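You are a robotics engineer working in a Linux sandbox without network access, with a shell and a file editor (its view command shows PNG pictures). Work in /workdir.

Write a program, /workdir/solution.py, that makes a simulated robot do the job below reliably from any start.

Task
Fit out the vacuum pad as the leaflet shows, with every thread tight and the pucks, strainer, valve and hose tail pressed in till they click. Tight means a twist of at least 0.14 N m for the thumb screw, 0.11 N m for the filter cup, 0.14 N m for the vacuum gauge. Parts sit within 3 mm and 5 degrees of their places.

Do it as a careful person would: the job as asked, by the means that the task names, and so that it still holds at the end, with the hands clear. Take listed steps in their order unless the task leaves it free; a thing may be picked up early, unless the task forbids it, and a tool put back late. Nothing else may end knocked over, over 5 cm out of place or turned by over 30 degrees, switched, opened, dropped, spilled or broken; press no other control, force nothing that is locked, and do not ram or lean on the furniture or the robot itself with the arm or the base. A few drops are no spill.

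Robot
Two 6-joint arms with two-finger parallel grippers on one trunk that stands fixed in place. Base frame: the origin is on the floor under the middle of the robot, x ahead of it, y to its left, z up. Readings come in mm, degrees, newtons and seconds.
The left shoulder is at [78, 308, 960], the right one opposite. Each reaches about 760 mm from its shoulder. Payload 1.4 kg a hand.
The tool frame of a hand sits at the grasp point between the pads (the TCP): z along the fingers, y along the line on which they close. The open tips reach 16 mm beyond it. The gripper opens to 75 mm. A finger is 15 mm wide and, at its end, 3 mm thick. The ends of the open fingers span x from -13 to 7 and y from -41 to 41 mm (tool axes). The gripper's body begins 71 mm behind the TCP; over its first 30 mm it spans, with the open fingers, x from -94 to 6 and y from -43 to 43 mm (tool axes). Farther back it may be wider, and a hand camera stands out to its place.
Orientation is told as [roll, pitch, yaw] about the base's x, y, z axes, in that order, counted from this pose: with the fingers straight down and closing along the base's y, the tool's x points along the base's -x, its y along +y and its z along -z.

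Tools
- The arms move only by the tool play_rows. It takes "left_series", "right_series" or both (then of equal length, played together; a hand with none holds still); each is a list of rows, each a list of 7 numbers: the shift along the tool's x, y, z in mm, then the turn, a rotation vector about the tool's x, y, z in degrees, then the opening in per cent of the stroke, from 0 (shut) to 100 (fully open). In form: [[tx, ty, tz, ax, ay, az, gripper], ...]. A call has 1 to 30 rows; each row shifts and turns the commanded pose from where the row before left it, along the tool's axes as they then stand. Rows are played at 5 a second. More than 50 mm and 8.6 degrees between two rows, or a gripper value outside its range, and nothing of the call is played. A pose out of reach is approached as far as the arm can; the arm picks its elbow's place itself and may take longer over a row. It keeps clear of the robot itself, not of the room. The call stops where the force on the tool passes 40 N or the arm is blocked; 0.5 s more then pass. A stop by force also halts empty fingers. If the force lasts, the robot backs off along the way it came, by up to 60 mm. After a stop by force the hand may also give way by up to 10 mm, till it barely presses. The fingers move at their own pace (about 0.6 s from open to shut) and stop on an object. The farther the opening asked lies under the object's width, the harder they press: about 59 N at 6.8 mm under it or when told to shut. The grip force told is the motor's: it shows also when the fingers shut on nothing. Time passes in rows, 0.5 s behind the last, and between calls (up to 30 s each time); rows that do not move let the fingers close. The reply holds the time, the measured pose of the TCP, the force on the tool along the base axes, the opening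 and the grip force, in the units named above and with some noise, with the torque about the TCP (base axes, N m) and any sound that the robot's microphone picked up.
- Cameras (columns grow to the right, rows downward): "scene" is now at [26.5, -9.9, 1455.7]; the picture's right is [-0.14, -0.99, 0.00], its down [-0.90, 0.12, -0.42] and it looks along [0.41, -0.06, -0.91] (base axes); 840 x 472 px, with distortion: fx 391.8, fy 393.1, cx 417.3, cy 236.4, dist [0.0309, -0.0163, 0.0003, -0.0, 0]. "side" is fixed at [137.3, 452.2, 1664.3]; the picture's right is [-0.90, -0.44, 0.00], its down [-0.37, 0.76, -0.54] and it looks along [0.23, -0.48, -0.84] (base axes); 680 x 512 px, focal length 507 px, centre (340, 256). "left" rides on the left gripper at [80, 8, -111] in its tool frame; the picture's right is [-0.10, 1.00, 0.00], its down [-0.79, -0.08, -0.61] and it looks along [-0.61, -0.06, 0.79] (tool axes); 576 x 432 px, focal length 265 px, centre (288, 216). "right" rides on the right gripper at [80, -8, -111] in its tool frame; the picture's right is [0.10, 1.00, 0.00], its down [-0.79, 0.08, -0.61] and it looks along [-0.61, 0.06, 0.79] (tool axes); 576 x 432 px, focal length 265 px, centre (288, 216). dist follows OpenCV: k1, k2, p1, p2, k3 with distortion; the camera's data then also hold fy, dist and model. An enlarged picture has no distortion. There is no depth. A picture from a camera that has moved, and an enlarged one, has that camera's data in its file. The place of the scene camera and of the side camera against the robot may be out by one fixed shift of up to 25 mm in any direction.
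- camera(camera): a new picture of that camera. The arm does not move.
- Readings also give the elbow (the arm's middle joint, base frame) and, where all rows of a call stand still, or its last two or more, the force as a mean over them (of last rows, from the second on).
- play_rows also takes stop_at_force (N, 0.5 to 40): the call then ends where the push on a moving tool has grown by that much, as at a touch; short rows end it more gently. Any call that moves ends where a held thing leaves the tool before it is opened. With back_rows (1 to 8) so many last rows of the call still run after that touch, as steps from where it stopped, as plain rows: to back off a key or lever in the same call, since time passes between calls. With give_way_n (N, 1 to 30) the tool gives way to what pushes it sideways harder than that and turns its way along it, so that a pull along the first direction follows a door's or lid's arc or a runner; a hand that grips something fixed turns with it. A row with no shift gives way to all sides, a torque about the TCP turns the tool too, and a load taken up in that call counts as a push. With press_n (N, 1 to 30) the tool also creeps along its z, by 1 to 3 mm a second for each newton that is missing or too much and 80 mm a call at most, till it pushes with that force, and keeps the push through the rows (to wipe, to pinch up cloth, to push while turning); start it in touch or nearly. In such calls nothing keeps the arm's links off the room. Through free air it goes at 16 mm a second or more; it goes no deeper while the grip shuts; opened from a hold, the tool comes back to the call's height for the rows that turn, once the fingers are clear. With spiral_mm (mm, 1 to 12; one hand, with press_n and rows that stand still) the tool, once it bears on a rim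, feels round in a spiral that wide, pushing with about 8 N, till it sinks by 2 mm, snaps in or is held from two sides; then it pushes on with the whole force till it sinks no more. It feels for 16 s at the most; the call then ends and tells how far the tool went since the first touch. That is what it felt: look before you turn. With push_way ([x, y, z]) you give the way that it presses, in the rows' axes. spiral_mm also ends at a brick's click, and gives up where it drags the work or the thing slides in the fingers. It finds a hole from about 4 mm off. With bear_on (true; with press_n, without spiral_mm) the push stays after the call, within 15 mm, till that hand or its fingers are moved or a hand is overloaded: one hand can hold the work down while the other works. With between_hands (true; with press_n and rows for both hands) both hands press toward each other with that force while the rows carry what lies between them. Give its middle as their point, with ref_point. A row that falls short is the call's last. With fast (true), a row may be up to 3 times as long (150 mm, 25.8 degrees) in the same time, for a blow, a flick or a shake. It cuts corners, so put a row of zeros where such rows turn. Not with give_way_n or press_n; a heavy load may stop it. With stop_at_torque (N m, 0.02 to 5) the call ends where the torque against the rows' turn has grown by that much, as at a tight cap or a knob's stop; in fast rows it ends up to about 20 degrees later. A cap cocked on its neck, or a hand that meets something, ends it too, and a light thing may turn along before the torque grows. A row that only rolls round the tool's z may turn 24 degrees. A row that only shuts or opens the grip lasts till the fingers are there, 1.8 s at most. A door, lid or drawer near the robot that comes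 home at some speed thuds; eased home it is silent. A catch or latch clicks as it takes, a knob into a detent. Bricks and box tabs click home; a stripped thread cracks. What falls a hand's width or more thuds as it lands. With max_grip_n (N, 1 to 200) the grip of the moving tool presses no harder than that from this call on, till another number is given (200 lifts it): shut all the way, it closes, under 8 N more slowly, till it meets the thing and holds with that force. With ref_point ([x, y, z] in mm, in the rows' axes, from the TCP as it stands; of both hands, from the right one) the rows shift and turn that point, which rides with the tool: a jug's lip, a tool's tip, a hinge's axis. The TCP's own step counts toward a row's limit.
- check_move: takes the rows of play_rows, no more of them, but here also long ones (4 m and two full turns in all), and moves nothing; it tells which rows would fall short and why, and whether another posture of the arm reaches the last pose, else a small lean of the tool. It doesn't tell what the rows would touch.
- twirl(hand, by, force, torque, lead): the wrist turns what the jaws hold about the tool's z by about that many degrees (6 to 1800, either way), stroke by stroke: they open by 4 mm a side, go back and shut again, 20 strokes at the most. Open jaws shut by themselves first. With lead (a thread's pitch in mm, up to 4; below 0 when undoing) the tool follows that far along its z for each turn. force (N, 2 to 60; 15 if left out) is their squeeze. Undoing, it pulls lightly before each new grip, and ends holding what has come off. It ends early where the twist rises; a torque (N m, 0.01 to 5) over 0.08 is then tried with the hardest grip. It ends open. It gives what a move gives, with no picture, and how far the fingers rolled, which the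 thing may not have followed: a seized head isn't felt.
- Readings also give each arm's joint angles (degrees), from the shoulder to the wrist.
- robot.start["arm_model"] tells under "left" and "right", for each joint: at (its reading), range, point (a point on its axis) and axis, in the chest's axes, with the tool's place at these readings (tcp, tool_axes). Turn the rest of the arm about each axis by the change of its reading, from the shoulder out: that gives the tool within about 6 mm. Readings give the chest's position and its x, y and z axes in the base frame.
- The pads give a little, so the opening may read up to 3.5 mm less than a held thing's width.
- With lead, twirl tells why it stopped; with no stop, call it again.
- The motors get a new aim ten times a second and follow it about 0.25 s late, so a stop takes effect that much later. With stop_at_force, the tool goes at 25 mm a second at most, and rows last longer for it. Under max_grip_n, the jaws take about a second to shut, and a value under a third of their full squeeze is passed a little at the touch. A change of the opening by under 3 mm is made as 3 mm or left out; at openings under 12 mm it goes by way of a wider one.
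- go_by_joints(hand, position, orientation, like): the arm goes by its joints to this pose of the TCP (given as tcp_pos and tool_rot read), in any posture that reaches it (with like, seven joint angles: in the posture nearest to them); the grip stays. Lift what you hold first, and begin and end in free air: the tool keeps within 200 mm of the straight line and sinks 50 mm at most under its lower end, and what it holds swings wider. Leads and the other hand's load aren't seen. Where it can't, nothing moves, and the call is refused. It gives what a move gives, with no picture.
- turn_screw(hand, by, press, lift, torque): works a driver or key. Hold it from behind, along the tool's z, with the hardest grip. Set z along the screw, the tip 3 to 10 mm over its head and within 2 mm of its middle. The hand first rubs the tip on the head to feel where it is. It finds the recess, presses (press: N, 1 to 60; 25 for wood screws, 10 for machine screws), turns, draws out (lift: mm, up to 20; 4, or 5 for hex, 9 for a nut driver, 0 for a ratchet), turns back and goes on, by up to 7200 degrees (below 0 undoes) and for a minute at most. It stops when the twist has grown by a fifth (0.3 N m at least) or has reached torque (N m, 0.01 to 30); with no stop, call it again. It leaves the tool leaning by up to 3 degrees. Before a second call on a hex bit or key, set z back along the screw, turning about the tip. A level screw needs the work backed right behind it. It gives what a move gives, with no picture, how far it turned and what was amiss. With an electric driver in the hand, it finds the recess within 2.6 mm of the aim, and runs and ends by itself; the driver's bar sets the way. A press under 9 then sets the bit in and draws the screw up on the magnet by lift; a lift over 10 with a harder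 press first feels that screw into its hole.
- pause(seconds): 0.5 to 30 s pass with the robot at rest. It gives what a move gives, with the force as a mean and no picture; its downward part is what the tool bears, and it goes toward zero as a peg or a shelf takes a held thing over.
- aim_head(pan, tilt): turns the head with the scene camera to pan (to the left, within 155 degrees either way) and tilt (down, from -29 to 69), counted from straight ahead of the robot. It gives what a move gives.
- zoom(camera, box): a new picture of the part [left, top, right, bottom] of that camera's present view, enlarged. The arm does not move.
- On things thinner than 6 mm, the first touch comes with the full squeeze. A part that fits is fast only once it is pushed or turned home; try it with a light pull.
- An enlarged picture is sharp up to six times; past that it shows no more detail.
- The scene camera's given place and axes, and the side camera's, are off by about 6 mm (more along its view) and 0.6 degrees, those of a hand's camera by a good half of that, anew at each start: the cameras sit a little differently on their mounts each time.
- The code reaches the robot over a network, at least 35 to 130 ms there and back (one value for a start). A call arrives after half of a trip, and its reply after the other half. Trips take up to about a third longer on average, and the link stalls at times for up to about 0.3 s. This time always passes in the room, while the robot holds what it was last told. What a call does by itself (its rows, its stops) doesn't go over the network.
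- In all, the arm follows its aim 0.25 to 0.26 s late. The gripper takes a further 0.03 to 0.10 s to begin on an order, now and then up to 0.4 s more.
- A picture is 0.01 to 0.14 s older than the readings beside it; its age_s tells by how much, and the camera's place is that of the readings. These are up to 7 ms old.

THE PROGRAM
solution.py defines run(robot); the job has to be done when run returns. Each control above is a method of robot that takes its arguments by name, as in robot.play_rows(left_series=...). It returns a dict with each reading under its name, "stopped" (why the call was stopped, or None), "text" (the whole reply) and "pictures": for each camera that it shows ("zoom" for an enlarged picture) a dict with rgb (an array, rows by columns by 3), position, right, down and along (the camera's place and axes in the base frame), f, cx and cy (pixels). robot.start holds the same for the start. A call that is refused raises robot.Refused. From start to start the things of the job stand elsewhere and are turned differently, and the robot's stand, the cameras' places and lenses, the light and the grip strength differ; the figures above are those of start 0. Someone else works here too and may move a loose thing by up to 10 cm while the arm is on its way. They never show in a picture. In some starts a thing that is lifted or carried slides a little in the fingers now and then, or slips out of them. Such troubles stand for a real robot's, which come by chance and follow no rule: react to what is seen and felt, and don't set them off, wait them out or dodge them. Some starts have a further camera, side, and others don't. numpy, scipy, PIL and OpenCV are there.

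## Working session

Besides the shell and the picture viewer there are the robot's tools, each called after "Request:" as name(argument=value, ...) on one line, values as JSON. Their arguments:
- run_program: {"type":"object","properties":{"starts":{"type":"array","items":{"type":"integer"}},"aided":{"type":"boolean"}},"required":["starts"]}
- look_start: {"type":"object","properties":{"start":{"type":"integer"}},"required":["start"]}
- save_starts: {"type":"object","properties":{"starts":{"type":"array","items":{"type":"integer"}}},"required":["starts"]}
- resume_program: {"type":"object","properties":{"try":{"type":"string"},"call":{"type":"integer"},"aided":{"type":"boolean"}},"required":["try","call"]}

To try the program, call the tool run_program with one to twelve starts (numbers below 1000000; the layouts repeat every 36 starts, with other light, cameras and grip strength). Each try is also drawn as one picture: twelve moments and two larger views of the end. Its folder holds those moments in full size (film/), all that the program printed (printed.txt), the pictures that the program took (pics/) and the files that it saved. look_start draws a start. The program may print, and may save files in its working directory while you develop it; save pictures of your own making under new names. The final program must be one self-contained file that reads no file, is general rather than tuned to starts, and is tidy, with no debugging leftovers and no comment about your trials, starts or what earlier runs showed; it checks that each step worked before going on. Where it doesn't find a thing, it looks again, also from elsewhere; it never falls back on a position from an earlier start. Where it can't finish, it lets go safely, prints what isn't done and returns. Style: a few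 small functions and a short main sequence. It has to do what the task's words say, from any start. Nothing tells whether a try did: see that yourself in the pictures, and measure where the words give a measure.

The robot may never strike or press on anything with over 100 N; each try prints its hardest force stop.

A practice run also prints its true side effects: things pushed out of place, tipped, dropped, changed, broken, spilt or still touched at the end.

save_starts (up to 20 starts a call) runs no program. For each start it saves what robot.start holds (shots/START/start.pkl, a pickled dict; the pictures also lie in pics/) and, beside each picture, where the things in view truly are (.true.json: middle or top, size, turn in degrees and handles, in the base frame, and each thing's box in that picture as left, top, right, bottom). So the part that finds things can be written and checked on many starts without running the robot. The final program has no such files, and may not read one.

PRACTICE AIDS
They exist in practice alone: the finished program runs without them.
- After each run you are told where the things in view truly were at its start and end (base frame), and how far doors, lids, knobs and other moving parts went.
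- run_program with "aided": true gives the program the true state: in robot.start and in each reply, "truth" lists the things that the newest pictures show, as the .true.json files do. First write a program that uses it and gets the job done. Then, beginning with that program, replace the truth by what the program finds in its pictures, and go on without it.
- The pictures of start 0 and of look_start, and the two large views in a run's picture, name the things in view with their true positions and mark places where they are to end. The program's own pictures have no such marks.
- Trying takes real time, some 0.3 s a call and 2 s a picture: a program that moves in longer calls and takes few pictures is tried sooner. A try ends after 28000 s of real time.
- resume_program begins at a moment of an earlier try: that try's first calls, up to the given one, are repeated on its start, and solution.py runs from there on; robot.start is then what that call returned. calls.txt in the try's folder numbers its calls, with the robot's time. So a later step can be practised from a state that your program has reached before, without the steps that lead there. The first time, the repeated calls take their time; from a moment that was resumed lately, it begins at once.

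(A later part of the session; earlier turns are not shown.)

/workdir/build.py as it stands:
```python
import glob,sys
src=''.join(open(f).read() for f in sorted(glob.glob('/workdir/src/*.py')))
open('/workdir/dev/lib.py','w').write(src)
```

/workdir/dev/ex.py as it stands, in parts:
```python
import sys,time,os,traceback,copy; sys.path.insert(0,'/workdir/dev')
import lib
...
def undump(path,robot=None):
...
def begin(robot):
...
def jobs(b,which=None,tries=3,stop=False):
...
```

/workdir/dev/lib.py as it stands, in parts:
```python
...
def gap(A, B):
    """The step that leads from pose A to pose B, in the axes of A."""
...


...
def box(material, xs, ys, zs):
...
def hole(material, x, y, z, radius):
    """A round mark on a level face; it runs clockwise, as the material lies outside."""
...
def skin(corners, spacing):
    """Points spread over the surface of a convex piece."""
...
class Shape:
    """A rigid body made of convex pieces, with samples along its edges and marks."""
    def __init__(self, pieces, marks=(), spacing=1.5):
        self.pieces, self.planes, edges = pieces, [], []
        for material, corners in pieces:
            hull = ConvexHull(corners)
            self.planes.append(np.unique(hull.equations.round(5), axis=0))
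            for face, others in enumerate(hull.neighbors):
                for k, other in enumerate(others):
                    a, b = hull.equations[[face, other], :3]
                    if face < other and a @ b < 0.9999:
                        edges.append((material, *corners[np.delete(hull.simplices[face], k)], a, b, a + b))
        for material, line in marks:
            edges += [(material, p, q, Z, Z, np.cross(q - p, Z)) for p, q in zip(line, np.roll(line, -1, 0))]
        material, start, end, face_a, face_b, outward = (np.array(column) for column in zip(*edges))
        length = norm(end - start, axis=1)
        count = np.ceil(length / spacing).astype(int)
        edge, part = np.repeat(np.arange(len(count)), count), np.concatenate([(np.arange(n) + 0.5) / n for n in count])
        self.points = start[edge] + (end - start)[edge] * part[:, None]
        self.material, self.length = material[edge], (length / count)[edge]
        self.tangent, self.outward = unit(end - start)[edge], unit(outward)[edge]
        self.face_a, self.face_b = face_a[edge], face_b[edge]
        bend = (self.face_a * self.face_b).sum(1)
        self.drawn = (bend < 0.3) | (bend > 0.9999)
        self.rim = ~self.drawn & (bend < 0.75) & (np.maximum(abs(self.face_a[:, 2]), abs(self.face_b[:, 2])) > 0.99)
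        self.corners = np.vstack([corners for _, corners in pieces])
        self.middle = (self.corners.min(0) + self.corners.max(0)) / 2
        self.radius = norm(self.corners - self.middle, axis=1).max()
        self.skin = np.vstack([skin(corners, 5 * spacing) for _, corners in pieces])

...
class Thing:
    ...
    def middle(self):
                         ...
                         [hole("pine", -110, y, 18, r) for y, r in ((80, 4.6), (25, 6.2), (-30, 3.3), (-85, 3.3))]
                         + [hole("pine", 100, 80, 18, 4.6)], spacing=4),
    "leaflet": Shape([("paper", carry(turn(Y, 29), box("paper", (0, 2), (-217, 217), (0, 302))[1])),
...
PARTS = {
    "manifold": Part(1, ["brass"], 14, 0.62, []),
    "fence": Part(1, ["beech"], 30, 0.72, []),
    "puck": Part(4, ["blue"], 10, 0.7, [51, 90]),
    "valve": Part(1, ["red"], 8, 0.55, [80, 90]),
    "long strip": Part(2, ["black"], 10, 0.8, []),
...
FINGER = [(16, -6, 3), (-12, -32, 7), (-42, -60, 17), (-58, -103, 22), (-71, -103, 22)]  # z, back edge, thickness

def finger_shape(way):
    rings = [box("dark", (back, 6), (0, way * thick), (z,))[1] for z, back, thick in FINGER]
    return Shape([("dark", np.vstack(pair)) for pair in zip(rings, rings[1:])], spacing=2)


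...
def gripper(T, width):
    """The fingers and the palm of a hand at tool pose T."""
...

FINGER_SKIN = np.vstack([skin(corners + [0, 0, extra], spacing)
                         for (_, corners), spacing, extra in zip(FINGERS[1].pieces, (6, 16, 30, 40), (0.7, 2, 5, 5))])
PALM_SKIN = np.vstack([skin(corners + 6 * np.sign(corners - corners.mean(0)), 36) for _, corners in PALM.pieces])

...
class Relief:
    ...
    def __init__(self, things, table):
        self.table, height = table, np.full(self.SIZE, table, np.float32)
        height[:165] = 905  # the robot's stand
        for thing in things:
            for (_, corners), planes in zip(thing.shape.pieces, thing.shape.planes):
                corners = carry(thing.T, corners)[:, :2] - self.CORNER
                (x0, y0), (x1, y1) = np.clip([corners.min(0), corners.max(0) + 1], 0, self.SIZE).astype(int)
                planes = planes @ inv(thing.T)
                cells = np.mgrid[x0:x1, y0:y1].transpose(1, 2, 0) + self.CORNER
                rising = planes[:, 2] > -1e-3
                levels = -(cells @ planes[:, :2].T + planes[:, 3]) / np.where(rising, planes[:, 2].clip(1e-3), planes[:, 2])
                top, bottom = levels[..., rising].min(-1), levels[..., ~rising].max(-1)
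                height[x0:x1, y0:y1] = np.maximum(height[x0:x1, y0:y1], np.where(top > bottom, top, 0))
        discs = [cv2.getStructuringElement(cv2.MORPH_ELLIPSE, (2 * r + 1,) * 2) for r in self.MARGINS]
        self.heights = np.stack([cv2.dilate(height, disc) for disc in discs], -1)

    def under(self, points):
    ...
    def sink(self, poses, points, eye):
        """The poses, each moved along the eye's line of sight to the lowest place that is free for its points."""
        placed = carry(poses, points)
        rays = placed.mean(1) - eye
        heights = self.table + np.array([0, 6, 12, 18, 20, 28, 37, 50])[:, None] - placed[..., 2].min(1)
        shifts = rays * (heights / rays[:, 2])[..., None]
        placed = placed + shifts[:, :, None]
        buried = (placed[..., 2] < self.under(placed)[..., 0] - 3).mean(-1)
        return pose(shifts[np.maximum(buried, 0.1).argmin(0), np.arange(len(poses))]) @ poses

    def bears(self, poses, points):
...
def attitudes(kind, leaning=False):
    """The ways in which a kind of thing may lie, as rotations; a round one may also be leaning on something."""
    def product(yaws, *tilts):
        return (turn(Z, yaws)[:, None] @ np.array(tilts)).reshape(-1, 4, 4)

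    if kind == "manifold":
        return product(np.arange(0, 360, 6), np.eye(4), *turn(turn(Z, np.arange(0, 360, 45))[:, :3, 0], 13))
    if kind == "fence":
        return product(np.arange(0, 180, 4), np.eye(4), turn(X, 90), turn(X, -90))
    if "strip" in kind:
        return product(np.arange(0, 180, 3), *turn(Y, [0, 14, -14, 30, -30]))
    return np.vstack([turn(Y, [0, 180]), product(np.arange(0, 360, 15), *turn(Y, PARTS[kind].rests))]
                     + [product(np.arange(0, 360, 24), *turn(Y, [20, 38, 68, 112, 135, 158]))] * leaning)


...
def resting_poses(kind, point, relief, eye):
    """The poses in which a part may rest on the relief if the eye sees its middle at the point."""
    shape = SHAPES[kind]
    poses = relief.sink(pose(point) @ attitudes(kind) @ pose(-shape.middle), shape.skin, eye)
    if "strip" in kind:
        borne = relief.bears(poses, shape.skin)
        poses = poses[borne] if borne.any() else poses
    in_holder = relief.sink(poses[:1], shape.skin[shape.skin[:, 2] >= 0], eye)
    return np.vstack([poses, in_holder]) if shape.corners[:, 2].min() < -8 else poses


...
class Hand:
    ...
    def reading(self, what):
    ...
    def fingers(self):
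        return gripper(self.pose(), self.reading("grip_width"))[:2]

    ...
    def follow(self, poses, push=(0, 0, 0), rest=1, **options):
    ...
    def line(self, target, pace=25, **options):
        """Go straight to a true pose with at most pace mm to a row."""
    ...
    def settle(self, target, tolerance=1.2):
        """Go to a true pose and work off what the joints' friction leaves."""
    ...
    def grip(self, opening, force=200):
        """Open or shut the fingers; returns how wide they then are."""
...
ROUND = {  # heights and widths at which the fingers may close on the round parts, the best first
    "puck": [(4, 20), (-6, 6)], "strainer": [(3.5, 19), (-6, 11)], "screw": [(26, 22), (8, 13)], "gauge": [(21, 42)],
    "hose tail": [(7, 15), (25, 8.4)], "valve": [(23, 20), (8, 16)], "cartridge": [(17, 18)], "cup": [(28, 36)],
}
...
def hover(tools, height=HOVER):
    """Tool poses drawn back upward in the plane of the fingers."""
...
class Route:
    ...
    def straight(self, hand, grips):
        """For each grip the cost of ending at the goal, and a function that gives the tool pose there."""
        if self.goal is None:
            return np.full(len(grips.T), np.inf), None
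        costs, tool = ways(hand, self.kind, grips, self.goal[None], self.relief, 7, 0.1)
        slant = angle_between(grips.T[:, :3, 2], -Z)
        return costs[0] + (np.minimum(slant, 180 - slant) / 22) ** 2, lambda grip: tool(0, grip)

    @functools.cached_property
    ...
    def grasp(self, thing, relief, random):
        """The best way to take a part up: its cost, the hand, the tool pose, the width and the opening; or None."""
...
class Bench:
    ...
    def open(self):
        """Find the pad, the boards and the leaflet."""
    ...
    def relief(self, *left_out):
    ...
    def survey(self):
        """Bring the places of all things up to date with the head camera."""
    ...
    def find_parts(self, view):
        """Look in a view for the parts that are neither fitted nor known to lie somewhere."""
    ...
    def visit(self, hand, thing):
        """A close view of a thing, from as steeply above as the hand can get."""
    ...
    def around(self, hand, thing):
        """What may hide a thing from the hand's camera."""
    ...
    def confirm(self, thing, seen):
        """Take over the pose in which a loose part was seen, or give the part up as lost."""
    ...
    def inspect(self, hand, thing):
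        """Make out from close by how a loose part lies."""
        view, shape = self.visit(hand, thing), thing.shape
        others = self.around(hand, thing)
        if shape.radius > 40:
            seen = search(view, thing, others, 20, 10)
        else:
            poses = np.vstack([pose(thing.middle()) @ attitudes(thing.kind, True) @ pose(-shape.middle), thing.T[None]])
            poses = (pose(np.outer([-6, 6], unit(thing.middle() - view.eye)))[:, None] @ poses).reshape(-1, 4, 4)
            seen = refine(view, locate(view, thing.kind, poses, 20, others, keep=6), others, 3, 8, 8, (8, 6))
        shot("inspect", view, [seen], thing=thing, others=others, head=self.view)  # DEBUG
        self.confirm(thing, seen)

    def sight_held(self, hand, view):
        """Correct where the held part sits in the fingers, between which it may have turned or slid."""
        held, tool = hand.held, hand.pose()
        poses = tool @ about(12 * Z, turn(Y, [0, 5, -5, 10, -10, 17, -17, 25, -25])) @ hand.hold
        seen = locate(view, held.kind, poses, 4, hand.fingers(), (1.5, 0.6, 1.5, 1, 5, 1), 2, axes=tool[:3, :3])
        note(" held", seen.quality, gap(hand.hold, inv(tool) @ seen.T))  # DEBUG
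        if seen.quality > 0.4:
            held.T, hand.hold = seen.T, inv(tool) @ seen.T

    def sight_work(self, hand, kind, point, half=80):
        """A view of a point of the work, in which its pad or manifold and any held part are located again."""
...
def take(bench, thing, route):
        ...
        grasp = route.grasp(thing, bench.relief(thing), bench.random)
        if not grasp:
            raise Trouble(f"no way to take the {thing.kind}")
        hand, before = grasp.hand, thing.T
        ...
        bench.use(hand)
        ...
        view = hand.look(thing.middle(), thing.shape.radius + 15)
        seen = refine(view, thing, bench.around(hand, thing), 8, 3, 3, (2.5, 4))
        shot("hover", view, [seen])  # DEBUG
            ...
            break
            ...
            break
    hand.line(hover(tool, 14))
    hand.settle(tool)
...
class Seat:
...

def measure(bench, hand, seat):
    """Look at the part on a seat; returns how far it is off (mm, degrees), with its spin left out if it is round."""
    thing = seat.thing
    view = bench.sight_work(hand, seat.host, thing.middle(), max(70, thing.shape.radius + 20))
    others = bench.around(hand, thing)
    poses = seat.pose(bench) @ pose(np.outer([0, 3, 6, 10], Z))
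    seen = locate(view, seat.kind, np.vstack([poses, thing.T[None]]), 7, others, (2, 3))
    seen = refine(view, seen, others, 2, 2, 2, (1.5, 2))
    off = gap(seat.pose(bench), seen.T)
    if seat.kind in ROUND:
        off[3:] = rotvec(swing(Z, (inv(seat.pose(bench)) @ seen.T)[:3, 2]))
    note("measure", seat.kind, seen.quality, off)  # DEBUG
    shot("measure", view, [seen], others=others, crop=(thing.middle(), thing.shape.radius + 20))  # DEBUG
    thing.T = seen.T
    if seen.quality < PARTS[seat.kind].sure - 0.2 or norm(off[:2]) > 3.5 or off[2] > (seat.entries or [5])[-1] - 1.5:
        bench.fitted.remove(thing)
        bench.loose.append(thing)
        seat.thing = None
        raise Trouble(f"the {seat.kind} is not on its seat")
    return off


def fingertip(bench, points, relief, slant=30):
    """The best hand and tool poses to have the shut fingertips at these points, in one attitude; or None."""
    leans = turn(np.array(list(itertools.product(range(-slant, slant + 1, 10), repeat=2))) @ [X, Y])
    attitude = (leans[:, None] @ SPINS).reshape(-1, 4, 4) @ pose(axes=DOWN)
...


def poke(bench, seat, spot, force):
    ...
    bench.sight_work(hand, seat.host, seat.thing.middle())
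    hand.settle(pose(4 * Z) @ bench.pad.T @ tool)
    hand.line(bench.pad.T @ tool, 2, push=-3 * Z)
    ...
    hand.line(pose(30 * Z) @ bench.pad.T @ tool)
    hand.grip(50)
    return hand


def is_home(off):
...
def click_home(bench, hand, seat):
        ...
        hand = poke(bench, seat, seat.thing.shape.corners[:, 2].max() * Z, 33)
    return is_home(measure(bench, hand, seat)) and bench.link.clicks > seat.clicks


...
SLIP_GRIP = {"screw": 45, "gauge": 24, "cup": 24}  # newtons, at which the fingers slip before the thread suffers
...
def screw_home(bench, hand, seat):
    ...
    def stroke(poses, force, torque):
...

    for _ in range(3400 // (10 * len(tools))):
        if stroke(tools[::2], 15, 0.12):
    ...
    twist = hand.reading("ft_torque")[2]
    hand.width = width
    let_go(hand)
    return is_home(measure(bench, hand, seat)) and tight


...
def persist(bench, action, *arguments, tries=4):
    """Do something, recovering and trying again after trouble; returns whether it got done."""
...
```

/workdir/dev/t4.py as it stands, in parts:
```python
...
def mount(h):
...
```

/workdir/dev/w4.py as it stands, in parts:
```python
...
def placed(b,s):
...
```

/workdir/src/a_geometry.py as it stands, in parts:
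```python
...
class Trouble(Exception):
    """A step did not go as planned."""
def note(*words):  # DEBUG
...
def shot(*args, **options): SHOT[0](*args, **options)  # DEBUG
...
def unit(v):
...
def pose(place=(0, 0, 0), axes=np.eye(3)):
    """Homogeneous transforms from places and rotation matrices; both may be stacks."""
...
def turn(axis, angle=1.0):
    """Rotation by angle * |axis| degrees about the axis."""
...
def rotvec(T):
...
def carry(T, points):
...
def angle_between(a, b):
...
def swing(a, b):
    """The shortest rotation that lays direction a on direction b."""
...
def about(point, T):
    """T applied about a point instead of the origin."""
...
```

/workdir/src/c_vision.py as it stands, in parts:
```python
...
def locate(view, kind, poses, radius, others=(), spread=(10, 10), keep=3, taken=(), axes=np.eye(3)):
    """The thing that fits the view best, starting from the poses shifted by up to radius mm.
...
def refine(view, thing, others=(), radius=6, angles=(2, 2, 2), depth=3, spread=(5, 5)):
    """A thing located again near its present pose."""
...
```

```bash
cd /workdir; cat > /tmp/ed.py <<'E'
import sys
def sub(f,a,b,n=1):
    p='/workdir/src/'+[x for x in __import__('os').listdir('/workdir/src') if x.startswith(f)][0]; s=open(p).read()
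    assert s.count(a)==n,(f,s.count(a),a[:70]); open(p,'w').write(s.replace(a,b))
def between(f,a,z,b):
    p='/workdir/src/'+[x for x in __import__('os').listdir('/workdir/src') if x.startswith(f)][0]; s=open(p).read()
    assert s.count(a)==1,(f,s.count(a),a[:70]); i=s.index(a); j=s.index(z,i+len(a)) if z else len(s); open(p,'w').write(s[:i]+b+s[j:])
E
cp /tmp/ed.py dev/ed.py; cat > /tmp/e1.py <<'E'
import sys; sys.path.insert(0,'/workdir/dev')
from ed import *
sub('b','''        self.corners = np.vstack([corners for _, corners in pieces])
''','''        self.holes = np.reshape([line.mean(0) for _, line in marks if len(line) > 4], (-1, 3))
        self.corners = np.vstack([corners for _, corners in pieces])
''')
sub('b','''[hole("pine", 100, 80, 18, 4.6)]''','''[hole("pine", x, 80, 18, 4.6) for x in (-60, 100)]''')
sub('b','''        height[:165] = 905  # the robot's stand
''','''        height[:165] = 905  # the robot's stand
        self.holes = np.vstack([carry(thing.T, thing.shape.holes) for thing in things])
''')
sub('b','''        buried = (placed[..., 2] < self.under(placed)[..., 0] - 3).mean(-1)
        return pose(shifts[np.maximum(buried, 0.1).argmin(0), np.arange(len(poses))]) @ poses
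''','''        buried = (placed[..., 2] < self.under(placed)[..., 0] - 1.5).mean(-1)
        return pose(shifts[np.maximum(buried, 0.06).argmin(0), np.arange(len(poses))]) @ poses
''')
sub('d','''    in_holder = relief.sink(poses[:1], shape.skin[shape.skin[:, 2] >= 0], eye)
    return np.vstack([poses, in_holder]) if shape.corners[:, 2].min() < -8 else poses
''','''    if shape.corners[:, 2].min() > -8:
        return poses
    in_holder = relief.sink(poses[:1], shape.skin[shape.skin[:, 2] >= 0], eye)
    if kind == "fence":
        return np.vstack([poses, relief.sink(poses[::3], shape.skin[shape.skin[:, 2] >= 0], eye)])
    return np.vstack([in_holder, poses[1:]]) if norm(relief.holes - in_holder[0, :3, 3], axis=1).min() < 4 else poses
''')
between('g','''        else:
            poses = np.vstack([pose(thing.middle())''','''        shot("inspect"''','''        else:
            poses = np.vstack([pose(thing.middle()) @ attitudes(kind, True) @ pose(-shape.middle), thing.T[None]])
            poses = (pose(np.outer([-6, 6], unit(thing.middle() - view.eye)))[:, None] @ poses).reshape(-1, 4, 4)
            leaning = refine(view, locate(view, kind, poses, 20, others, keep=6), others, 3, 8, 8, (8, 6))
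            poses = resting_poses(kind, leaning.middle(), self.relief(thing), view.eye)
            resting = locate(view, kind, poses, 4, others, (4, 4, 0.6, 2, 2, 10), 5)
            note(" rest/lean", resting.quality, leaning.quality, angle_between(leaning.T[:3, 2], Z), leaning.middle() - resting.middle())  # DEBUG
            seen = resting if resting.quality > leaning.quality - 0.08 else leaning
''')
sub('g','''        view, shape = self.visit(hand, thing), thing.shape
''','''        view, kind, shape = self.visit(hand, thing), thing.kind, thing.shape
''')
sub('g','''(1.5, 0.6, 1.5, 1, 5, 1), 2, axes''','''(1.5, 0.4, 1.5, 0.5, 5, 0.5), 2, axes''')
sub('e','''        return gripper(self.pose(), self.reading("grip_width"))[:2]''','''        return [Thing("finger", self.pose() @ pose(way * self.reading("grip_width") / 2 * Y), FINGERS[way]) for way in (1, -1)]''')
between('b','''def finger_shape(way):''','''FINGER_SKIN =''','''def finger_pieces(way, swell):
    rings = [box("dark", (back - swell, 6 + swell), (-way * swell / 2, way * (thick + swell)), (z,))[1] for z, back, thick in FINGER]
    return [("dark", np.vstack(pair)) for pair in zip(rings, rings[1:])]


FINGERS = {way: Shape(finger_pieces(way, 1.2), spacing=20) for way in (1, -1)}
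PALM = [box("dark", (-106, 12), (-49, 49), (-121, -65)), box("dark", (-81, -7), (-38, 38), (-206, -109)),
        box("dark", (0, 108), (-30, 30), (-148, -100))]
''')
sub('b','''zip(FINGERS[1].pieces, ''','''zip(finger_pieces(1, 0), ''')
sub('b','''skin(corners + 6 * np.sign(corners - corners.mean(0)), 36) for _, corners in PALM.pieces''','''skin(corners, 36) for _, corners in PALM''')
sub('f','''        return costs[0] + (np.minimum(slant, 180 - slant) / 22) ** 2, lambda grip: tool(0, grip)
''','''        grazing = angle_between(grips.T[:, :3, :3] @ hand.mount[:3, 3], Z) * (self.kind not in ("cartridge", "long strip", "short strip"))
        costs = costs[0] + (np.minimum(slant, 180 - slant) / 22) ** 2 + (np.maximum(grazing - 60, 0) / 12) ** 2
        return costs, lambda grip: tool(0, grip)
''')
between('h','''        seen = refine(view, thing, bench.around(hand, thing), 8, 3, 3, (2.5, 4))''','''    hand.line(hover(tool, 14))''','''        seen = locate(view, thing.kind, thing.T[None], 10, bench.around(hand, thing), (3, 3, 0.8, 1.5, 1.5, 3), 1)
        shot("hover", view, [seen], others=hand.fingers())  # DEBUG
        bench.confirm(thing, seen)
        tool = thing.T @ inv(before) @ grasp.tool
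        if norm(gap(grasp.tool, tool)[:3]) < 5:
            break
''')
between('h','''def measure(bench, hand, seat):''','''def fingertip(''','''def measure(bench, hand, seat):
    """Look at the part on a seat; returns how far it is off (mm, degrees), with its spin left out if it is round."""
    thing, kind = seat.thing, seat.kind
    for again in False, True:
        if again or angle_between(carry(hand.pose(), hand.mount[:3, 3]) - thing.middle(), Z) > 50:
            bench.visit(hand, thing)
        view = bench.sight_work(hand, seat.host, thing.middle(), max(70, thing.shape.radius + 20))
        others, place = bench.around(hand, thing), seat.pose(bench)
        spread = (0.4, 0.4, 4, 1.5, 1.5, 1) if kind in ROUND else (2, 2, 2, 3, 2, 2)
        seen = locate(view, kind, place @ pose(np.outer(np.arange(0, 13, 2), Z)), 0.5 if kind in ROUND else 4, others, spread)
        off = gap(place, seen.T)
        if kind in ROUND:
            off[3:] = rotvec(swing(Z, (inv(place) @ seen.T)[:3, 2]))
        note("measure", kind, seen.quality, off)  # DEBUG
        shot("measure", view, [seen], others=others, crop=(thing.middle(), thing.shape.radius + 20))  # DEBUG
        thing.T = seen.T
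        if seen.quality > PARTS[kind].sure - 0.2 and norm(off[:2]) < 3.5 and off[2] < (seat.entries or [5])[-1] - 1:
            return off
    bench.fitted.remove(thing)
    bench.loose.append(thing)
    seat.thing = None
    raise Trouble(f"the {kind} is not on its seat")


''')
between('h','''    hand.settle(pose(4 * Z) @ bench.pad.T @ tool)''','''    hand.grip(50)''','''    tool = bench.pad.T @ tool
    hand.settle(pose(4 * Z) @ tool)
    hand.line(pose(-3 * Z) @ tool, 1.5)
    for push in np.linspace(0, force, int(force / 4) + 1)[1:]:
        tool[2, 3] = hand.pose()[2, 3]
        hand.follow([tool], -push * Z, rest=2)
        note("  poke", push, hand.reading("ft_force"), hand.pose()[:3, 3] - tool[:3, 3], tool[2, 3] - bench.table)  # DEBUG
        if bench.link.clicks > clicks:
            break
    hand.follow([tool], rest=0)
    hand.line(pose(30 * Z) @ tool)
''')
between('h','''    for _ in range(3400 // (10 * len(tools))):''','''    hand.width = width''','''    fine = about(seat.pose(bench)[:3, 3], turn(Z, -np.arange(1, min(10 * len(tools) - 10, 90), 4))) @ tools[0]
    stops = 0
    for _ in range(4000 // (10 * len(tools))):
        stopped = stroke(fine, SLIP_GRIP[seat.kind], 0.22) if stops else stroke(tools[::2], 15, 0.12)
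        stops = stops + 1 if stopped else 0
        if stops == 3:
            break
''')
sub('h','''is_home(measure(bench, hand, seat)) and tight''','''is_home(measure(bench, hand, seat)) and stops == 3''')
sub('h','''    return is_home(measure(bench, hand, seat)) and bench.link.clicks > seat.clicks''','''    return measure(bench, hand, seat)[2] < 4 and bench.link.clicks > seat.clicks''')
E
python3 /tmp/e1.py && python3 build.py && grep -n "gripper(" -r src dev/ex.py dev/dbg.py; cat > solution.py <<'E'
import sys; sys.path.insert(0,'/workdir/dev')
from ex import *
@safe
def run(robot):
    b=begin(robot); print(persist(b,prepare)); b.survey(); jobs(b,None,2)
E
cat > /tmp/t.py <<'E'
import sys; sys.path.insert(0,'/workdir/dev')
from ex import *
b=undump('/workdir/dev/ck/d4.pkl'); b.loose=[]; t=time.time(); b.find_parts(b.view); print(time.time()-t)
E
OMP_NUM_THREADS=1 python3 /tmp/t.py
```

```text
found manifold 0.69 [ 508.6 -513.6   37.7] 10.39
found fence 0.79 [491.7  95.4  29.8] 0.13
found puck 0.78 [309.7  77.9   8.4] 0.25
found puck 0.84 [383.  362.2   8.6] 0.07
found puck 0.85 [351.  110.8  17.4] 0.16
found puck 0.77 [424.1 316.3   7.6] 51.55
found valve 0.79 [ 397.9 -293.    31.3] 0.96
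found long strip 0.84 [461.9 236.2  24.4] 0.64
found long strip 0.85 [492.  276.3  24.6] 1.16
found short strip 0.86 [504.8 164.7  24.3] 0.53
found short strip 0.74 [306.6 298.8  19.3] 14.26
found gauge 0.62 [ 634.  -390.5   20.4] 0.77
found screw 0.64 [ 400.7 -511.8    8.7] 79.09
found screw 0.62 [ 350.2 -405.5   26.9] 0.25
found strainer 0.88 [ 350.5 -350.6   17.3] 0.03
found hose tail 0.71 [ 350.  -294.7   28.4] 1.59
found cartridge 0.73 [ 386.  -348.    30.2] 0.75
found cup 0.76 [ 478.  -332.    38.6] 179.78
15.3184232711792
```

```bash
cd /workdir; cat > /tmp/e1.py <<'E'
import sys; sys.path.insert(0,'/workdir/dev')
from ed import *
sub('d','''np.vstack([turn(Y, [0, 180]), product''','''np.vstack([turn(Y, [0] if kind == "cup" else [0, 180]), product''')
E
python3 /tmp/e1.py && python3 build.py
```

```text
(no output)
```

Request:
run_program(starts=[12,8])

```text
start 12: the program ran to its end; ended at 378 s after 298 calls; force stops 0; side effects: vp puck0 is still touched; picture: runs/034_start12/film.png
truly, at the start (base frame, mm): vacuum pad middle [430.0, -40.0, 758.0], turned -90.0 degrees; long seal strip middle [460.0, 330.0, 764.0], turned -90.0 degrees; long seal strip middle [460.0, 286.0, 764.0], turned -90.0 degrees; short seal strip middle [302.0, 142.0, 764.0], turned 66.0 degrees; short seal strip middle [460.0, 198.0, 764.0], turned -90.0 degrees; wooden fence middle [460.0, 150.0, 770.0], turned 0.0 degrees; manifold block middle [530.0, -406.0, 778.0], turned -140.0 degrees; filter cartridge middle [418.0, -240.0, 770.0], turned -90.0 degrees; thumb screw middle [320.0, -350.0, 767.0], turned -90.0 degrees; thumb screw middle [337.0, -447.0, 748.0], turned -36.0 degrees; bronze strainer middle [320.0, -295.0, 758.0], turned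 -90.0 degrees; support puck middle [286.0, 405.0, 748.0], turned -176.0 degrees; support puck middle [320.0, 265.0, 757.0], turned -90.0 degrees; support puck middle [320.0, 215.0, 757.0], turned -90.0 degrees; support puck middle [424.0, 366.0, 748.0], turned -61.0 degrees; filter cup middle [472.0, -240.0, 778.0], turned -90.0 degrees
truly, at the end (base frame, mm): vacuum pad middle [387.0, -39.0, 758.0], turned -90.0 degrees; long seal strip middle [460.0, 330.0, 764.0], turned -90.0 degrees; long seal strip middle [460.0, 286.0, 764.0], turned -90.0 degrees; short seal strip middle [302.0, 142.0, 764.0], turned 66.0 degrees; short seal strip middle [460.0, 198.0, 764.0], turned -90.0 degrees; wooden fence middle [460.0, 150.0, 770.0], turned 0.0 degrees; manifold block middle [373.0, -101.0, 780.0], turned -90.0 degrees; filter cartridge middle [418.0, -240.0, 770.0], turned -90.0 degrees; thumb screw middle [414.0, -136.0, 778.0], turned 126.0 degrees; thumb screw middle [337.0, -447.0, 748.0], turned -36.0 degrees; bronze strainer middle [320.0, -295.0, 758.0], turned -90.0 degrees; support puck middle [268.0, 398.0, 1022.0], turned -177.0 degrees; support puck middle [320.0, 265.0, 757.0], turned -90.0 degrees; support puck middle [320.0, 215.0, 757.0], turned -90.0 degrees; support puck middle [424.0, 366.0, 748.0], turned -61.0 degrees; filter cup middle [472.0, -240.0, 778.0], turned -90.0 degrees
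True
0 manif ok 39; 1 screw FAIL 104; 2 screw FAIL 38; 3 puck FAIL 30; 4 puck FAIL 3; 5 puck FAIL 3; 6 puck FAIL 2; 7 strai FAIL 3; 8 long  FAIL 3; 9 short FAIL 3; 10 short FAIL 3; 11 long  FAIL 3; 12 fence FAIL 3; 13 cartr FAIL 3; 14 cup FAIL 3; 15 gauge FAIL 3; 16 hose  FAIL 3; 17 valve FAIL 3; cpu 85

start 8: the program ran to its end; ended at 1626 s after 1324 calls; force stops 0; side effects: none; picture: runs/034_start8/film.png
truly, at the start (base frame, mm): vacuum pad middle [430.0, -90.0, 758.0], turned -90.0 degrees; long seal strip middle [429.0, 278.0, 764.0], turned -91.0 degrees; long seal strip middle [460.0, 236.0, 764.0], turned -90.0 degrees; short seal strip middle [460.0, 192.0, 764.0], turned -90.0 degrees; short seal strip middle [460.0, 148.0, 764.0], turned -90.0 degrees; wooden fence middle [460.0, 100.0, 770.0], turned 0.0 degrees; manifold block middle [509.0, -434.0, 778.0], turned -122.0 degrees; filter cartridge middle [382.0, -326.0, 770.0], turned -160.0 degrees; thumb screw middle [320.0, -400.0, 767.0], turned -90.0 degrees; thumb screw middle [320.0, -455.0, 767.0], turned -90.0 degrees; bronze strainer middle [320.0, -345.0, 758.0], turned -90.0 degrees; support puck middle [351.0, 319.0, 748.0], turned -167.0 degrees; support puck middle [398.0, 368.0, 748.0], turned -178.0 degrees; support puck middle [276.0, 77.0, 750.0], turned 90.0 degrees; support puck middle [253.0, 189.0, 748.0], turned 16.0 degrees; filter cup middle [428.0, -261.0, 778.0], turned 77.0 degrees
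truly, at the end (base frame, mm): vacuum pad middle [360.0, -74.0, 758.0], turned -83.0 degrees; long seal strip middle [429.0, 279.0, 764.0], turned -91.0 degrees; long seal strip middle [408.0, 258.0, 764.0], turned -91.0 degrees; short seal strip middle [389.0, 16.0, 783.0], turned -172.0 degrees; short seal strip middle [267.0, -44.0, 779.0], turned 22.0 degrees; wooden fence middle [446.0, -9.0, 784.0], turned -82.0 degrees; manifold block middle [354.0, -137.0, 780.0], turned -83.0 degrees; filter cartridge middle [325.0, -139.0, 802.0], turned 6.0 degrees; thumb screw middle [322.0, -202.0, 770.0], turned -9.0 degrees; thumb screw middle [399.0, -166.0, 775.0], turned -46.0 degrees; bronze strainer middle [340.0, -28.0, 777.0], turned 82.0 degrees; support puck middle [381.0, -50.0, 778.0], turned -136.0 degrees; support puck middle [374.0, 4.0, 777.0], turned 114.0 degrees; support puck middle [306.0, -60.0, 777.0], turned 70.0 degrees; support puck middle [253.0, 189.0, 748.0], turned 16.0 degrees; filter cup middle [348.0, -338.0, 778.0], turned -119.0 degrees
True
0 manif ok 36; 1 screw FAIL 164; 2 screw FAIL 81; 3 puck ok 95; 4 puck ok 71; 5 puck FAIL 104; 6 puck ok 163; 7 strai ok 55; 8 long  FAIL 29; 9 short FAIL 91; 10 short FAIL 118; 11 long  FAIL 39; 12 fence FAIL 86; 13 cartr ok 60; 14 cup FAIL 113; 15 gauge FAIL 50; 16 hose  ok 66; 17 valve ok 78; cpu 340
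```

```bash
cd /workdir; cut -c1-170 runs/034_start12/log.txt | grep -v "^found" | sed -n 1,110p
```

```text
   #1 survey
calibrated left [16.   9.9  4.7  1.1  1.8  2.4  0.9  1.4  1.9  1.6  0.8] 11
calibrated right [19.4  4.7  2.1  3.2  1.7  2.3  0.5  0.6  2.5 10.9  1.6] 8
 work pad 0.65 [-0.6  1.  -0.3  0.1 -0.1  0. ]
drag 42.73 7.7 [-42.1  -0.6   0.9]
   #2 survey
===== 0 manifold 121.6
   #3 inspect
 seen manifold 0.78 [ 1.3 -0.1  1.9] 0.42
take manifold right 4.18 tilt 10.3 36 52
   #4 hover
 seen manifold 0.66 [-1.3 -3.   0.1] 0.66
 grip 36.0 [ 1.5  0.1  1.6  0.2  0.3 -0.2]
 held 0.58 [-0.3 -0.3  0.1  0.1 -0.   0.1]
arrive manifold 0.62 tilt 9.76
 work pad 0.51 [ 0.8 -0.9  0.2 -0.2 -0.1 -0.2]
 held 0.61 [-0.1  0.1  0.2  0.   0.1 -0. ]
   #5 aim
  slide [-1.6  1.1  0.3  0.4  0.2 -0.5]
  slide [-1.2  3.2  0.5  0.6  0.2 -0. ]
 work pad 0.56 [-1.1  1.2  0.3  0.1  0.1  0.2]
measure manifold 0.74 [-0.2  0.2 -0.6  0.2 -0.  -0.2]
   #6 measure
===== 1 screw 160.8
 rest/lean 0.18 0.23 164.8 [-0.6 -0.1 -7.9]
   #7 inspect
 seen screw 0.18 [-0.5 -3.7 -1.9] 0.13
TROUBLE the screw is not where it was 165.0
   #8 survey
 rest/lean 0.48 0.5 5.68 [ 1.  -0.1  3.2]
   #9 inspect
 seen screw 0.48 [-0.2 -1.2 -1.8] 0.03
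take screw right 2.35 tilt 0.03 22.0 38.0
   #10 hover
 seen screw 0.61 [ 0.5 -2.4  0. ] 0.31
 grip 21.3 [ 1.6 -2.4  1.5  0.3  0.2 -0. ]
 held 0.54 [-0.4 -0.3  0.2 -0.7 -0.3  0. ]
arrive screw 0.41 tilt 0.99
 work pad 0.7 [ 0.1  0.2 -0.4 -0.  -0.   0. ]
 held 0.64 [ 0.5  0.  -0.  -0.5 -0.2  0. ]
   #11 aim
  peck 14 [0. 0.] [-1.2 -0.   9.2  0.1 -0.2 -0.2] 0.9
  peck 8 [0. 0.] [-0.4  0.2  6.7 -0.  -0.1  0. ] 6.1
  peck 8 [-0.3  0.3] [-0.3  0.6  3.2  0.2 -0.3  0.1] 3.1
 work pad 0.69 [ 0.5 -0.8  0.8  0.1  0.1 -0. ]
measure screw 0.73 [ 0.2 -0.5  6.2  0.  -0.   0. ]
   #12 measure
 work pad 0.6 [ 0.7  0.1 -0.6 -0.1 -0.2 -0. ]
measure screw 0.68 [-0.4  0.3  3.9 -0.  -0.   0. ]
   #13 measure
strokes right 21
  stroke 222.8 20.6 [   1.2    1.1    1.4   -0.7    0.2 -159.8] 0.02 
  stroke 231.5 21.0 [  -0.2    0.4    1.4   -0.5   -0.2 -160.5] 0.05 
  stroke 241.2 21.0 [   0.2    0.5    2.2   -0.6    0.1 -160.1] 0.03 
  stroke 248.4 21.0 [ 1.   0.7  2.2 -0.4 -0.2 17.7] 0.01 stopped in row 4 (right hand): the torque grew by the amount asked; the commanded pose is now the measured one
  stroke 254.1 21.0 [ 0.4  1.2  2.2  0.   0.  19.2] -0.06 stopped in row 7 (right hand): the torque grew by the amount asked; the commanded pose is now the measured one
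  stroke 260.7 21.0 [ 0.3  1.2  2.4 -0.3  0.  30.9] 0.04 stopped in row 9 (right hand): the torque grew by the amount asked; the commanded pose is now the measured one
 work pad 0.7 [-0.4 -0.4  0.2  0.1  0.1 -0. ]
measure screw 0.69 [ 0.2 -0.4  4.6  0.1  0.1  0. ]
   #14 measure
TROUBLE the screw is not fast yet 264.6
===== 2 screw 264.6
   #15 survey
 rest/lean 0.58 0.62 86.53 [-0.7  1.  -4.2]
   #16 inspect
 seen screw 0.58 [ 2.5 -2.5  2.4] 90.0
take screw right 28.18 tilt 0.0 46.0 62.0
   #17 hover
 seen screw 0.42 [-2.2  0.4  0. ] 90.04
TROUBLE the screw is not where it was 286.9
   #18 survey
 rest/lean 0.67 0.76 76.34 [-0.3  1.2 -0.8]
   #19 inspect
 seen screw 0.76 [ 1.2 -2.5 -1.1] 76.34
TROUBLE no way to take the screw 302.8
===== 3 puck 302.8
   #20 survey
 rest/lean 0.81 0.83 20.21 [-0.1  0.5  5.6]
   #21 inspect
 seen puck 0.81 [0.8 0.1 0. ] 0.03
take puck left 2.77 tilt 0.03 20.0 36.0
   #22 hover
 seen puck 0.83 [0.1 0.8 0. ] 0.06
 grip 18.9 [ 0.7  0.3  1.2 -0.   0.1 -0. ]
 held 0.84 [-0.4 -0.3 -0.   3.2 -2.5 -0. ]
TROUBLE no place to lay the puck down 330.0
TROUBLE no place to lay the puck down 332.7
===== 4 puck 332.7
TROUBLE no place to lay the puck down 334.4
TROUBLE no place to lay the puck down 336.1
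===== 5 puck 336.1
TROUBLE no place to lay the puck down 337.8
TROUBLE no place to lay the puck down 339.5
===== 6 puck 339.5
TROUBLE no place to lay the puck down 340.4
TROUBLE no place to lay the puck down 341.8
===== 7 strainer 341.8
TROUBLE no place to lay the puck down 343.5
TROUBLE no place to lay the puck down 345.1
===== 8 long strip 345.1
TROUBLE no place to lay the puck down 346.8
TROUBLE no place to lay the puck down 348.5
===== 9 short strip 348.5
TROUBLE no place to lay the puck down 350.1
TROUBLE no place to lay the puck down 351.8
===== 10 short strip 351.8
TROUBLE no place to lay the puck down 353.4
TROUBLE no place to lay the puck down 355.1
===== 11 long strip 355.1
TROUBLE no place to lay the puck down 356.8
```

```bash
cd /workdir; cut -c1-130 runs/034_start8/log.txt | grep -v "^found" | sed -n 1,215p
```

```text
   #1 survey
calibrated left [18.4 10.4  2.1  1.6  3.1  1.   1.8  1.7  5.4  2.   2.6] 11
calibrated right [31.4  8.   2.9  2.4  0.9  3.   1.2  1.4  3.3  2.3  2.8] 10
 work pad 0.69 [-0.1  1.4 -0.6  0.1 -0.   0.1]
drag 49.7 7.6 [-49.8  -2.2   0.6]
   #2 survey
===== 0 manifold 125.5
   #3 inspect
 seen manifold 0.85 [1.8 0.6 1. ] 0.96
take manifold right 4.2 tilt 10.01 36 52
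   #4 hover
 seen manifold 0.75 [-1.2 -1.7 -0.2] 0.17
 grip 35.8 [ 2.1 -0.8  2.7  0.2  0.3  0.1]
 held 0.67 [ 0.1 -0.5 -0.2  0.  -0.   0.2]
arrive manifold 0.61 tilt 9.65
 work pad 0.57 [-0.4  0.1 -0.3 -0.2 -0.1  0. ]
 held 0.65 [-1.5  0.  -3.9  0.1  4.2 -0.1]
   #5 aim
  slide [-1.4  0.8 -0.   0.5  0.1 -0.4]
  slide [-1.3  2.4 -0.2  0.7  0.2 -0.2]
 work pad 0.59 [ 0.6 -0.3  0.6  0.2  0.  -0.1]
measure manifold 0.76 [-0.5  0.2 -0.3  0.3  0.1 -0.5]
   #6 measure
===== 1 screw 161.7
 rest/lean 0.72 0.79 20.38 [10.5 -3.5 -7.6]
   #7 inspect
 seen screw 0.72 [ 0.1 -2.8 -0. ] 0.28
take screw right 2.46 tilt 0.28 22.0 38.0
   #8 hover
 seen screw 0.66 [ 0.8  1.4 -0.1] 0.52
 grip 0 [ 3.  -0.7  3.   0.3  0.5 -0.1]
TROUBLE the fingers missed the screw 175.8
   #9 survey
 rest/lean 0.76 0.78 7.15 [1.2 1.1 1.8]
   #10 inspect
 seen screw 0.76 [ 1.7 -1.5 -1.9] 0.13
take screw right 2.03 tilt 0.13 22.0 38.0
   #11 hover
 seen screw 0.76 [-0.1 -0.5 -0. ] 0.22
 grip 21.0 [ 0.6  1.6  2.1 -0.2  0.1  0.3]
 held 0.74 [ 0.5 -0.3 -0.1  0.  -0.   0. ]
arrive screw 0.37 tilt 0.16
 work pad 0.7 [ 0.3  0.3 -0.5 -0.1  0.   0.1]
 held 0.73 [ 0.  0. -0. -0. -0. -0.]
   #12 aim
  peck 14 [0. 0.] [-2.3 -0.8  7.7 -0.1  0.2 -0.1] 1.7
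  peck 8 [0. 0.] [-0.3 -0.2  4.7  0.2  0.  -0.1] 2.7
 work pad 0.71 [ 1.  -0.4  0.8  0.1 -0.  -0.3]
measure screw 0.75 [ 0.1 -0.5  6.1  0.1  0.   0. ]
   #13 measure
 work pad 0.67 [-1.4  1.2  0.1  0.3 -0.   0.3]
measure screw 0.75 [-0.4  0.4  4.4 -0.2  0.   0. ]
   #14 measure
strokes right 21
  stroke 227.3 21.0 [   2.     0.7    0.5   -0.6   -0.1 -160.2] 0.04 
  stroke 236.1 21.0 [   2.4    0.9    2.4   -0.8   -0.4 -160.3] 0.03 
  stroke 245.0 21.0 [   1.3    0.9    2.9   -0.8   -0.4 -160.2] -0.01 
  stroke 253.5 21.0 [   2.     1.2    1.6   -1.5    0.  -160.2] 0.03 
  stroke 261.7 21.0 [   3.1    1.2    2.4   -1.2    0.1 -160. ] 0.06 
  stroke 270.6 21.0 [   2.4    1.     1.8   -1.3   -0.7 -160.4] 0.03 
  stroke 279.9 21.0 [   2.2    1.4    2.3   -1.4   -0.2 -160.2] 0.05 
  stroke 289.6 21.0 [   2.4    1.2    3.1   -1.3   -0.2 -160.4] 0.02 
  stroke 298.5 21.0 [   1.8    0.9    1.7   -1.4   -0.2 -160.2] 0.02 
  stroke 307.1 21.0 [   2.9    1.6    2.9   -1.6   -0.1 -160.1] 0.05 
  stroke 316.0 21.3 [   0.3    0.4    3.6   -1.4   -0.3 -161.4] 0.12 
TROUBLE stopped in row 11 (right hand): the held thing left the tool; the commanded pose is now the measured one 326.2
===== 2 screw 326.2
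   #15 survey
 rest/lean 0.42 0.78 20.28 [ 5.7  4.3 -6.8]
   #16 inspect
 seen screw 0.78 [ 7.5  6.7 -6.7] 20.28
take screw right 2.59 tilt 10.28 22.0 38.0
   #17 hover
 seen screw 0.61 [ 1.6 -1.  -0. ] 20.31
 grip 20.4 [ 2.5  2.   2.  -0.4  0.3  0.3]
 held 0.66 [  9.4   0.5   0.8   0.4 -22.7   0. ]
arrive screw 0.87 tilt 12.58
 work pad 0.67 [ 0.   0.2 -0.8 -0.2  0.2  0.1]
 held 0.63 [ 0.1  0.  -0.2 -0.   1.1 -0. ]
   #18 aim
  peck 14 [0. 0.] [-2.3 -1.2  7.7 -0.2  0.4 -0. ] 2.5
  peck 8 [0. 0.] [ 0.7 -0.9  7.6  0.1 -0.1 -0.1] 6.9
  peck 8 [-0.3  0.3] [-0.1  0.2  7.3  0.1 -0.2 -0.3] 9.0
  peck 8 [ 0.1 -0.6] [ 1.9 -0.5  7.5  0.1 -0.4  0. ] 7.9
  peck 8 [0.5 0.6] [ 1.4  0.9  7.5  0.2 -0.3 -0.1] 8.1
  peck 8 [-0.9 -0.2] [-5.3 -2.6  7.  -0.3  0.6 -0.2] 7.9
  peck 8 [ 0.8 -0.5] [ 0.6 -0.7  7.4 -0.  -0.1 -0.1] 7.7
 work pad 0.65 [ 1.3 -0.2  1.8  0.1 -0.1 -0.1]
 held 0.6 [-5.9 -0.4  0.6 -0.2  9.6 -0. ]
   #19 aim
  peck 8 [-0.3  1.1] [ 0.9  4.3  5.1  0.2 -0.5 -0.1] 3.2
  peck 8 [-0.5 -1.1] [-2.5 -1.   5.1 -0.  -0.   0.3] 4.6
  peck 8 [1.2 0.4] [ 1.8  2.3  5.2  0.2 -0.3  0. ] 4.0
  peck 8 [-1.2  0.5] [-2.9  0.2  5.  -0.  -0.1  0. ] 4.3
  peck 8 [ 0.6 -1.3] [ 0.6 -3.   4.4 -0.  -0.2 -0.1] 2.9
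 work pad 0.65 [ 0.2 -1.1 -1.  -0.  -0.  -0.2]
measure screw 0.12 [-0.5 -0.6  2.1 -0.  -0.1  0. ]
   #20 measure
 work pad 0.64 [-0.9  1.4  0.2  0.1 -0.1  0.2]
measure screw 0.13 [-0.5  0.5  3.6  0.1  0.   0. ]
   #21 measure
TROUBLE the screw is not on its seat 386.7
   #22 survey
 rest/lean 0.28 0.52 110.95 [  1.1 -16.1 -27. ]
   #23 inspect
 seen screw 0.52 [  1.6 -15.8  -2. ] 110.95
TROUBLE no way to take the screw 407.3
===== 3 puck 407.3
   #24 survey
 rest/lean 0.81 0.84 6.41 [-0.3  0.8  3.5]
   #25 inspect
 seen puck 0.81 [ 0.1  0.5 -0.1] 0.01
take puck left 2.23 tilt 0.01 20.0 36.0
   #26 hover
 seen puck 0.82 [ 1.9 -0.2  0.1] 0.1
 grip 19.0 [ 0.1 -0.7 -0.9  0.2 -0.   0. ]
 held 0.83 [-0.   0.2  0.  -1.1 -0.5  0. ]
arrive puck 0.47 tilt 1.19
 work pad 0.76 [ 0.8  0.5 -0.4 -0.2  0.1  0.2]
 held 0.81 [ 0.4  0.2  0.2 -0.7 -0.3 -0. ]
   #27 aim
  peck 9 [0. 0.] [-1.8  1.7  8.6  0.2  0.1 -0. ] 2.8
  peck 9 [-0.3  0.3] [ 2.  -2.1  8.9 -0.1 -0.2 -0.1] 3.3
  peck 9 [ 0.1 -0.6] [-0.6  0.6  8.6  0.3  0.3 -0. ] 3.7
  peck 9 [0.5 0.6] [-0.8  2.4  8.7  0.6  0.4  0.1] 5.8
  peck 9 [-0.9 -0.2] [-0.9 -1.5  7.7  0.1 -0.  -0.3] 2.6
  peck 9 [ 0.8 -0.5] [ 2.2 -2.8  8.8 -0.2 -0.3 -0.1] 4.0
 work pad 0.75 [-0.1  0.1  1.1 -0.  -0.   0. ]
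 held 0.84 [-0.1  0.   0.2 -0.3 -0.2  0. ]
   #28 aim
  peck 9 [-0.3  1.1] [-1.5  1.5  7.7  0.1  0.2 -0.2] 3.0
  peck 9 [-0.5 -1.1] [ 0.8 -2.5  7.9 -0.1 -0.1  0. ] 3.3
  peck 9 [1.2 0.4] [-1.1  2.8  8.   0.8  0.4 -0.2] 5.7
  peck 9 [-1.2  0.5] [-2.4  2.4  7.7  0.8  0.1 -0.2] 3.9
  peck 9 [ 0.6 -1.3] [ 2.  -4.   8.  -0.3 -0.2 -0.1] 2.2
  peck 9 [0.4 1.4] [-1.8  4.   8.1  0.7  0.6  0.1] 5.5
  peck 9 [-1.4 -0.8] [ 0.5 -1.4  8.  -0.1 -0.1 -0.2] 2.7
 work pad 0.76 [ 0.5 -0.3  0.1 -0.1 -0.  -0. ]
 held 0.82 [-0.1  0.1  0.2 -0.6 -0.3  0. ]
   #29 aim
  peck 9 [ 1.6 -0.4] [ 3.9 -1.1  8.  -0.1 -0.2 -0.1] 3.6
  peck 9 [-1.   1.4] [-2.2  3.6  8.   0.8  0.2 -0.1] 4.9
  peck 9 [-0.2 -1.7] [ 1.7 -4.1  8.1 -0.2 -0.3  0.2] 4.0
  peck 9 [1.4 1.2] [-1.3  2.9  7.8  0.4  0.3 -0.3] 5.0
  peck 9 [-1.9  0.1] [-1.5 -0.6  6.9 -0.2 -0.2  0. ] 1.9
  peck 9 [ 1.4 -1.3] [ 2.6 -4.   8.  -0.2 -0.3 -0.1] 5.2
  peck 9 [-0.1  2. ] [-2.7  2.9  7.8  0.7  0.3 -0.1] 5.3
 work pad 0.77 [-0.8  0.2 -0.1 -0.   0.1 -0. ]
 held 0.82 [-0.   0.   0.2 -0.3 -0.1  0. ]
   #30 aim
  peck 9 [-1.3 -1.5] [-0.8 -1.3  4.8 -0.1  0.1  0.3] 0.9
 work pad 0.75 [-0.3 -0.9  0.1  0.1 -0.1 -0.1]
measure puck 0.85 [0.5 0.3 2.2 0.  0.1 0. ]
   #31 measure
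 work pad 0.65 [ 0.8  1.5 -0.4 -0.   0.1  0.1]
  poke 4.12 [0.6, 1.0, 4.3] [-0.4  0.4 -0.5] 63.09
  poke 8.25 [1.7, -0.5, 8.4] [-0.8  0.5 -1.1] 62.63
   << heard: snap
  poke 12.38 [0.9, -0.6, 11.7] [-0.6  0.7 -1.7] 61.54
 work pad 0.63 [-0.5 -0.7  0.6  0.  -0.1 -0.2]
measure puck 0.85 [-0.7  0.2  1.7  0.2 -0.1  0. ]
   #32 measure
===== 4 puck 502.3
 rest/lean 0.79 0.86 6.78 [-0.6 -0.9  4.8]
   #33 inspect
 seen puck 0.79 [0.5 2.5 0.1] 0.02
take puck left 3.05 tilt 0.02 20.0 36.0
   #34 hover
 seen puck 0.79 [ 0.4 -0.4  0. ] 0.0
 grip 18.8 [-0.5 -0.  -0.1  0.1 -0.1 -0. ]
 held 0.85 [-0.4  0.8  0.2  5.6 -0.1 -0. ]
set down 18.32 [395.3 -95.6 799.4] tilt 45.54 51.0
 rest/lean 0.82 0.82 13.67 [-3.   3.1  6. ]
   #35 inspect
 seen puck 0.82 [ 2.2  3.4 -0.7] 50.62
take puck left 6.08 tilt 30.62 20.0 36.0
   #36 hover
 seen puck 0.8 [-0.8 -1.4  0.1] 50.58
 grip 18.5 [ 2.4  0.3  1.  -0.2  0.4 -0.1]
 held 0.82 [-1.1 -0.5  0.9 -0.  17.2  0. ]
arrive puck 6.72 tilt 37.71
 work pad 0.63 [ 0.8  0.6 -0.8  0.2  0.1  0.3]
 held 0.79 [  1.1   0.   -0.3  -0.  -10.1  -0. ]
   #37 aim
  peck 9 [0. 0.] [-1.5 -0.4  5.3  0.1  0.2  0.1] -0.1
 work pad 0.6 [-2.3 -1.1  1.1  0.1  0.1 -0.3]
measure puck 0.88 [-0.7  0.1  8.9 -0.  -0.   0. ]
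   #38 measure
 work pad 0.61 [ 2.3  0.9 -0.2 -0.1 -0.2  0.2]
measure puck 0.86 [-0.1  0.5  4.6 -0.3  0.1  0. ]
   #39 measure
 work pad 0.69 [-1.2 -0.9 -1.5  0.1 -0.  -0.3]
  poke 4.12 [-0.6, 0.9, 2.7] [-1.   0.1 -0.9] 63.76
  poke 8.25 [-0.2, -0.5, 7.2] [-1.3  0.  -1.2] 62.85
   << heard: snap
  poke 12.38 [1.0, -0.6, 11.4] [-2.3 -0.7 -2.2] 61.65
 work pad 0.62 [ 0.2 -0.2  1.3 -0.1  0.   0.1]
measure puck 0.85 [ 0.   0.   0.3 -0.1  0.   0. ]
   #40 measure
===== 5 puck 573.6
 rest/lean 0.74 0.81 81.66 [-2.2 -1.5 -4.1]
   #41 inspect
 seen puck 0.74 [-0.1  1.   0.2] 90.15
take puck left 26.51 tilt 9.85 20.0 36.0
   #42 hover
 seen puck 0.81 [0.3 0.6 0. ] 90.08
 grip 18.5 [0.2 0.2 0.2 0.  0.1 0.1]
 held 0.63 [ 0.6 -0.1  0.6 -0.  -3.  -0. ]
set down 19.05 [324.1 401.7 768.8] tilt 34.06 63.0
TROUBLE the left arm did not get to its aim 592.4
set down 52.12 [324.1 341.7 768.8] tilt 34.06 63.0
   #43 survey
 rest/lean 0.78 0.88 43.76 [-0.1 -0.2 -1. ]
   #44 inspect
 seen puck 0.88 [ 0.5  1.2 -0.7] 43.76
```

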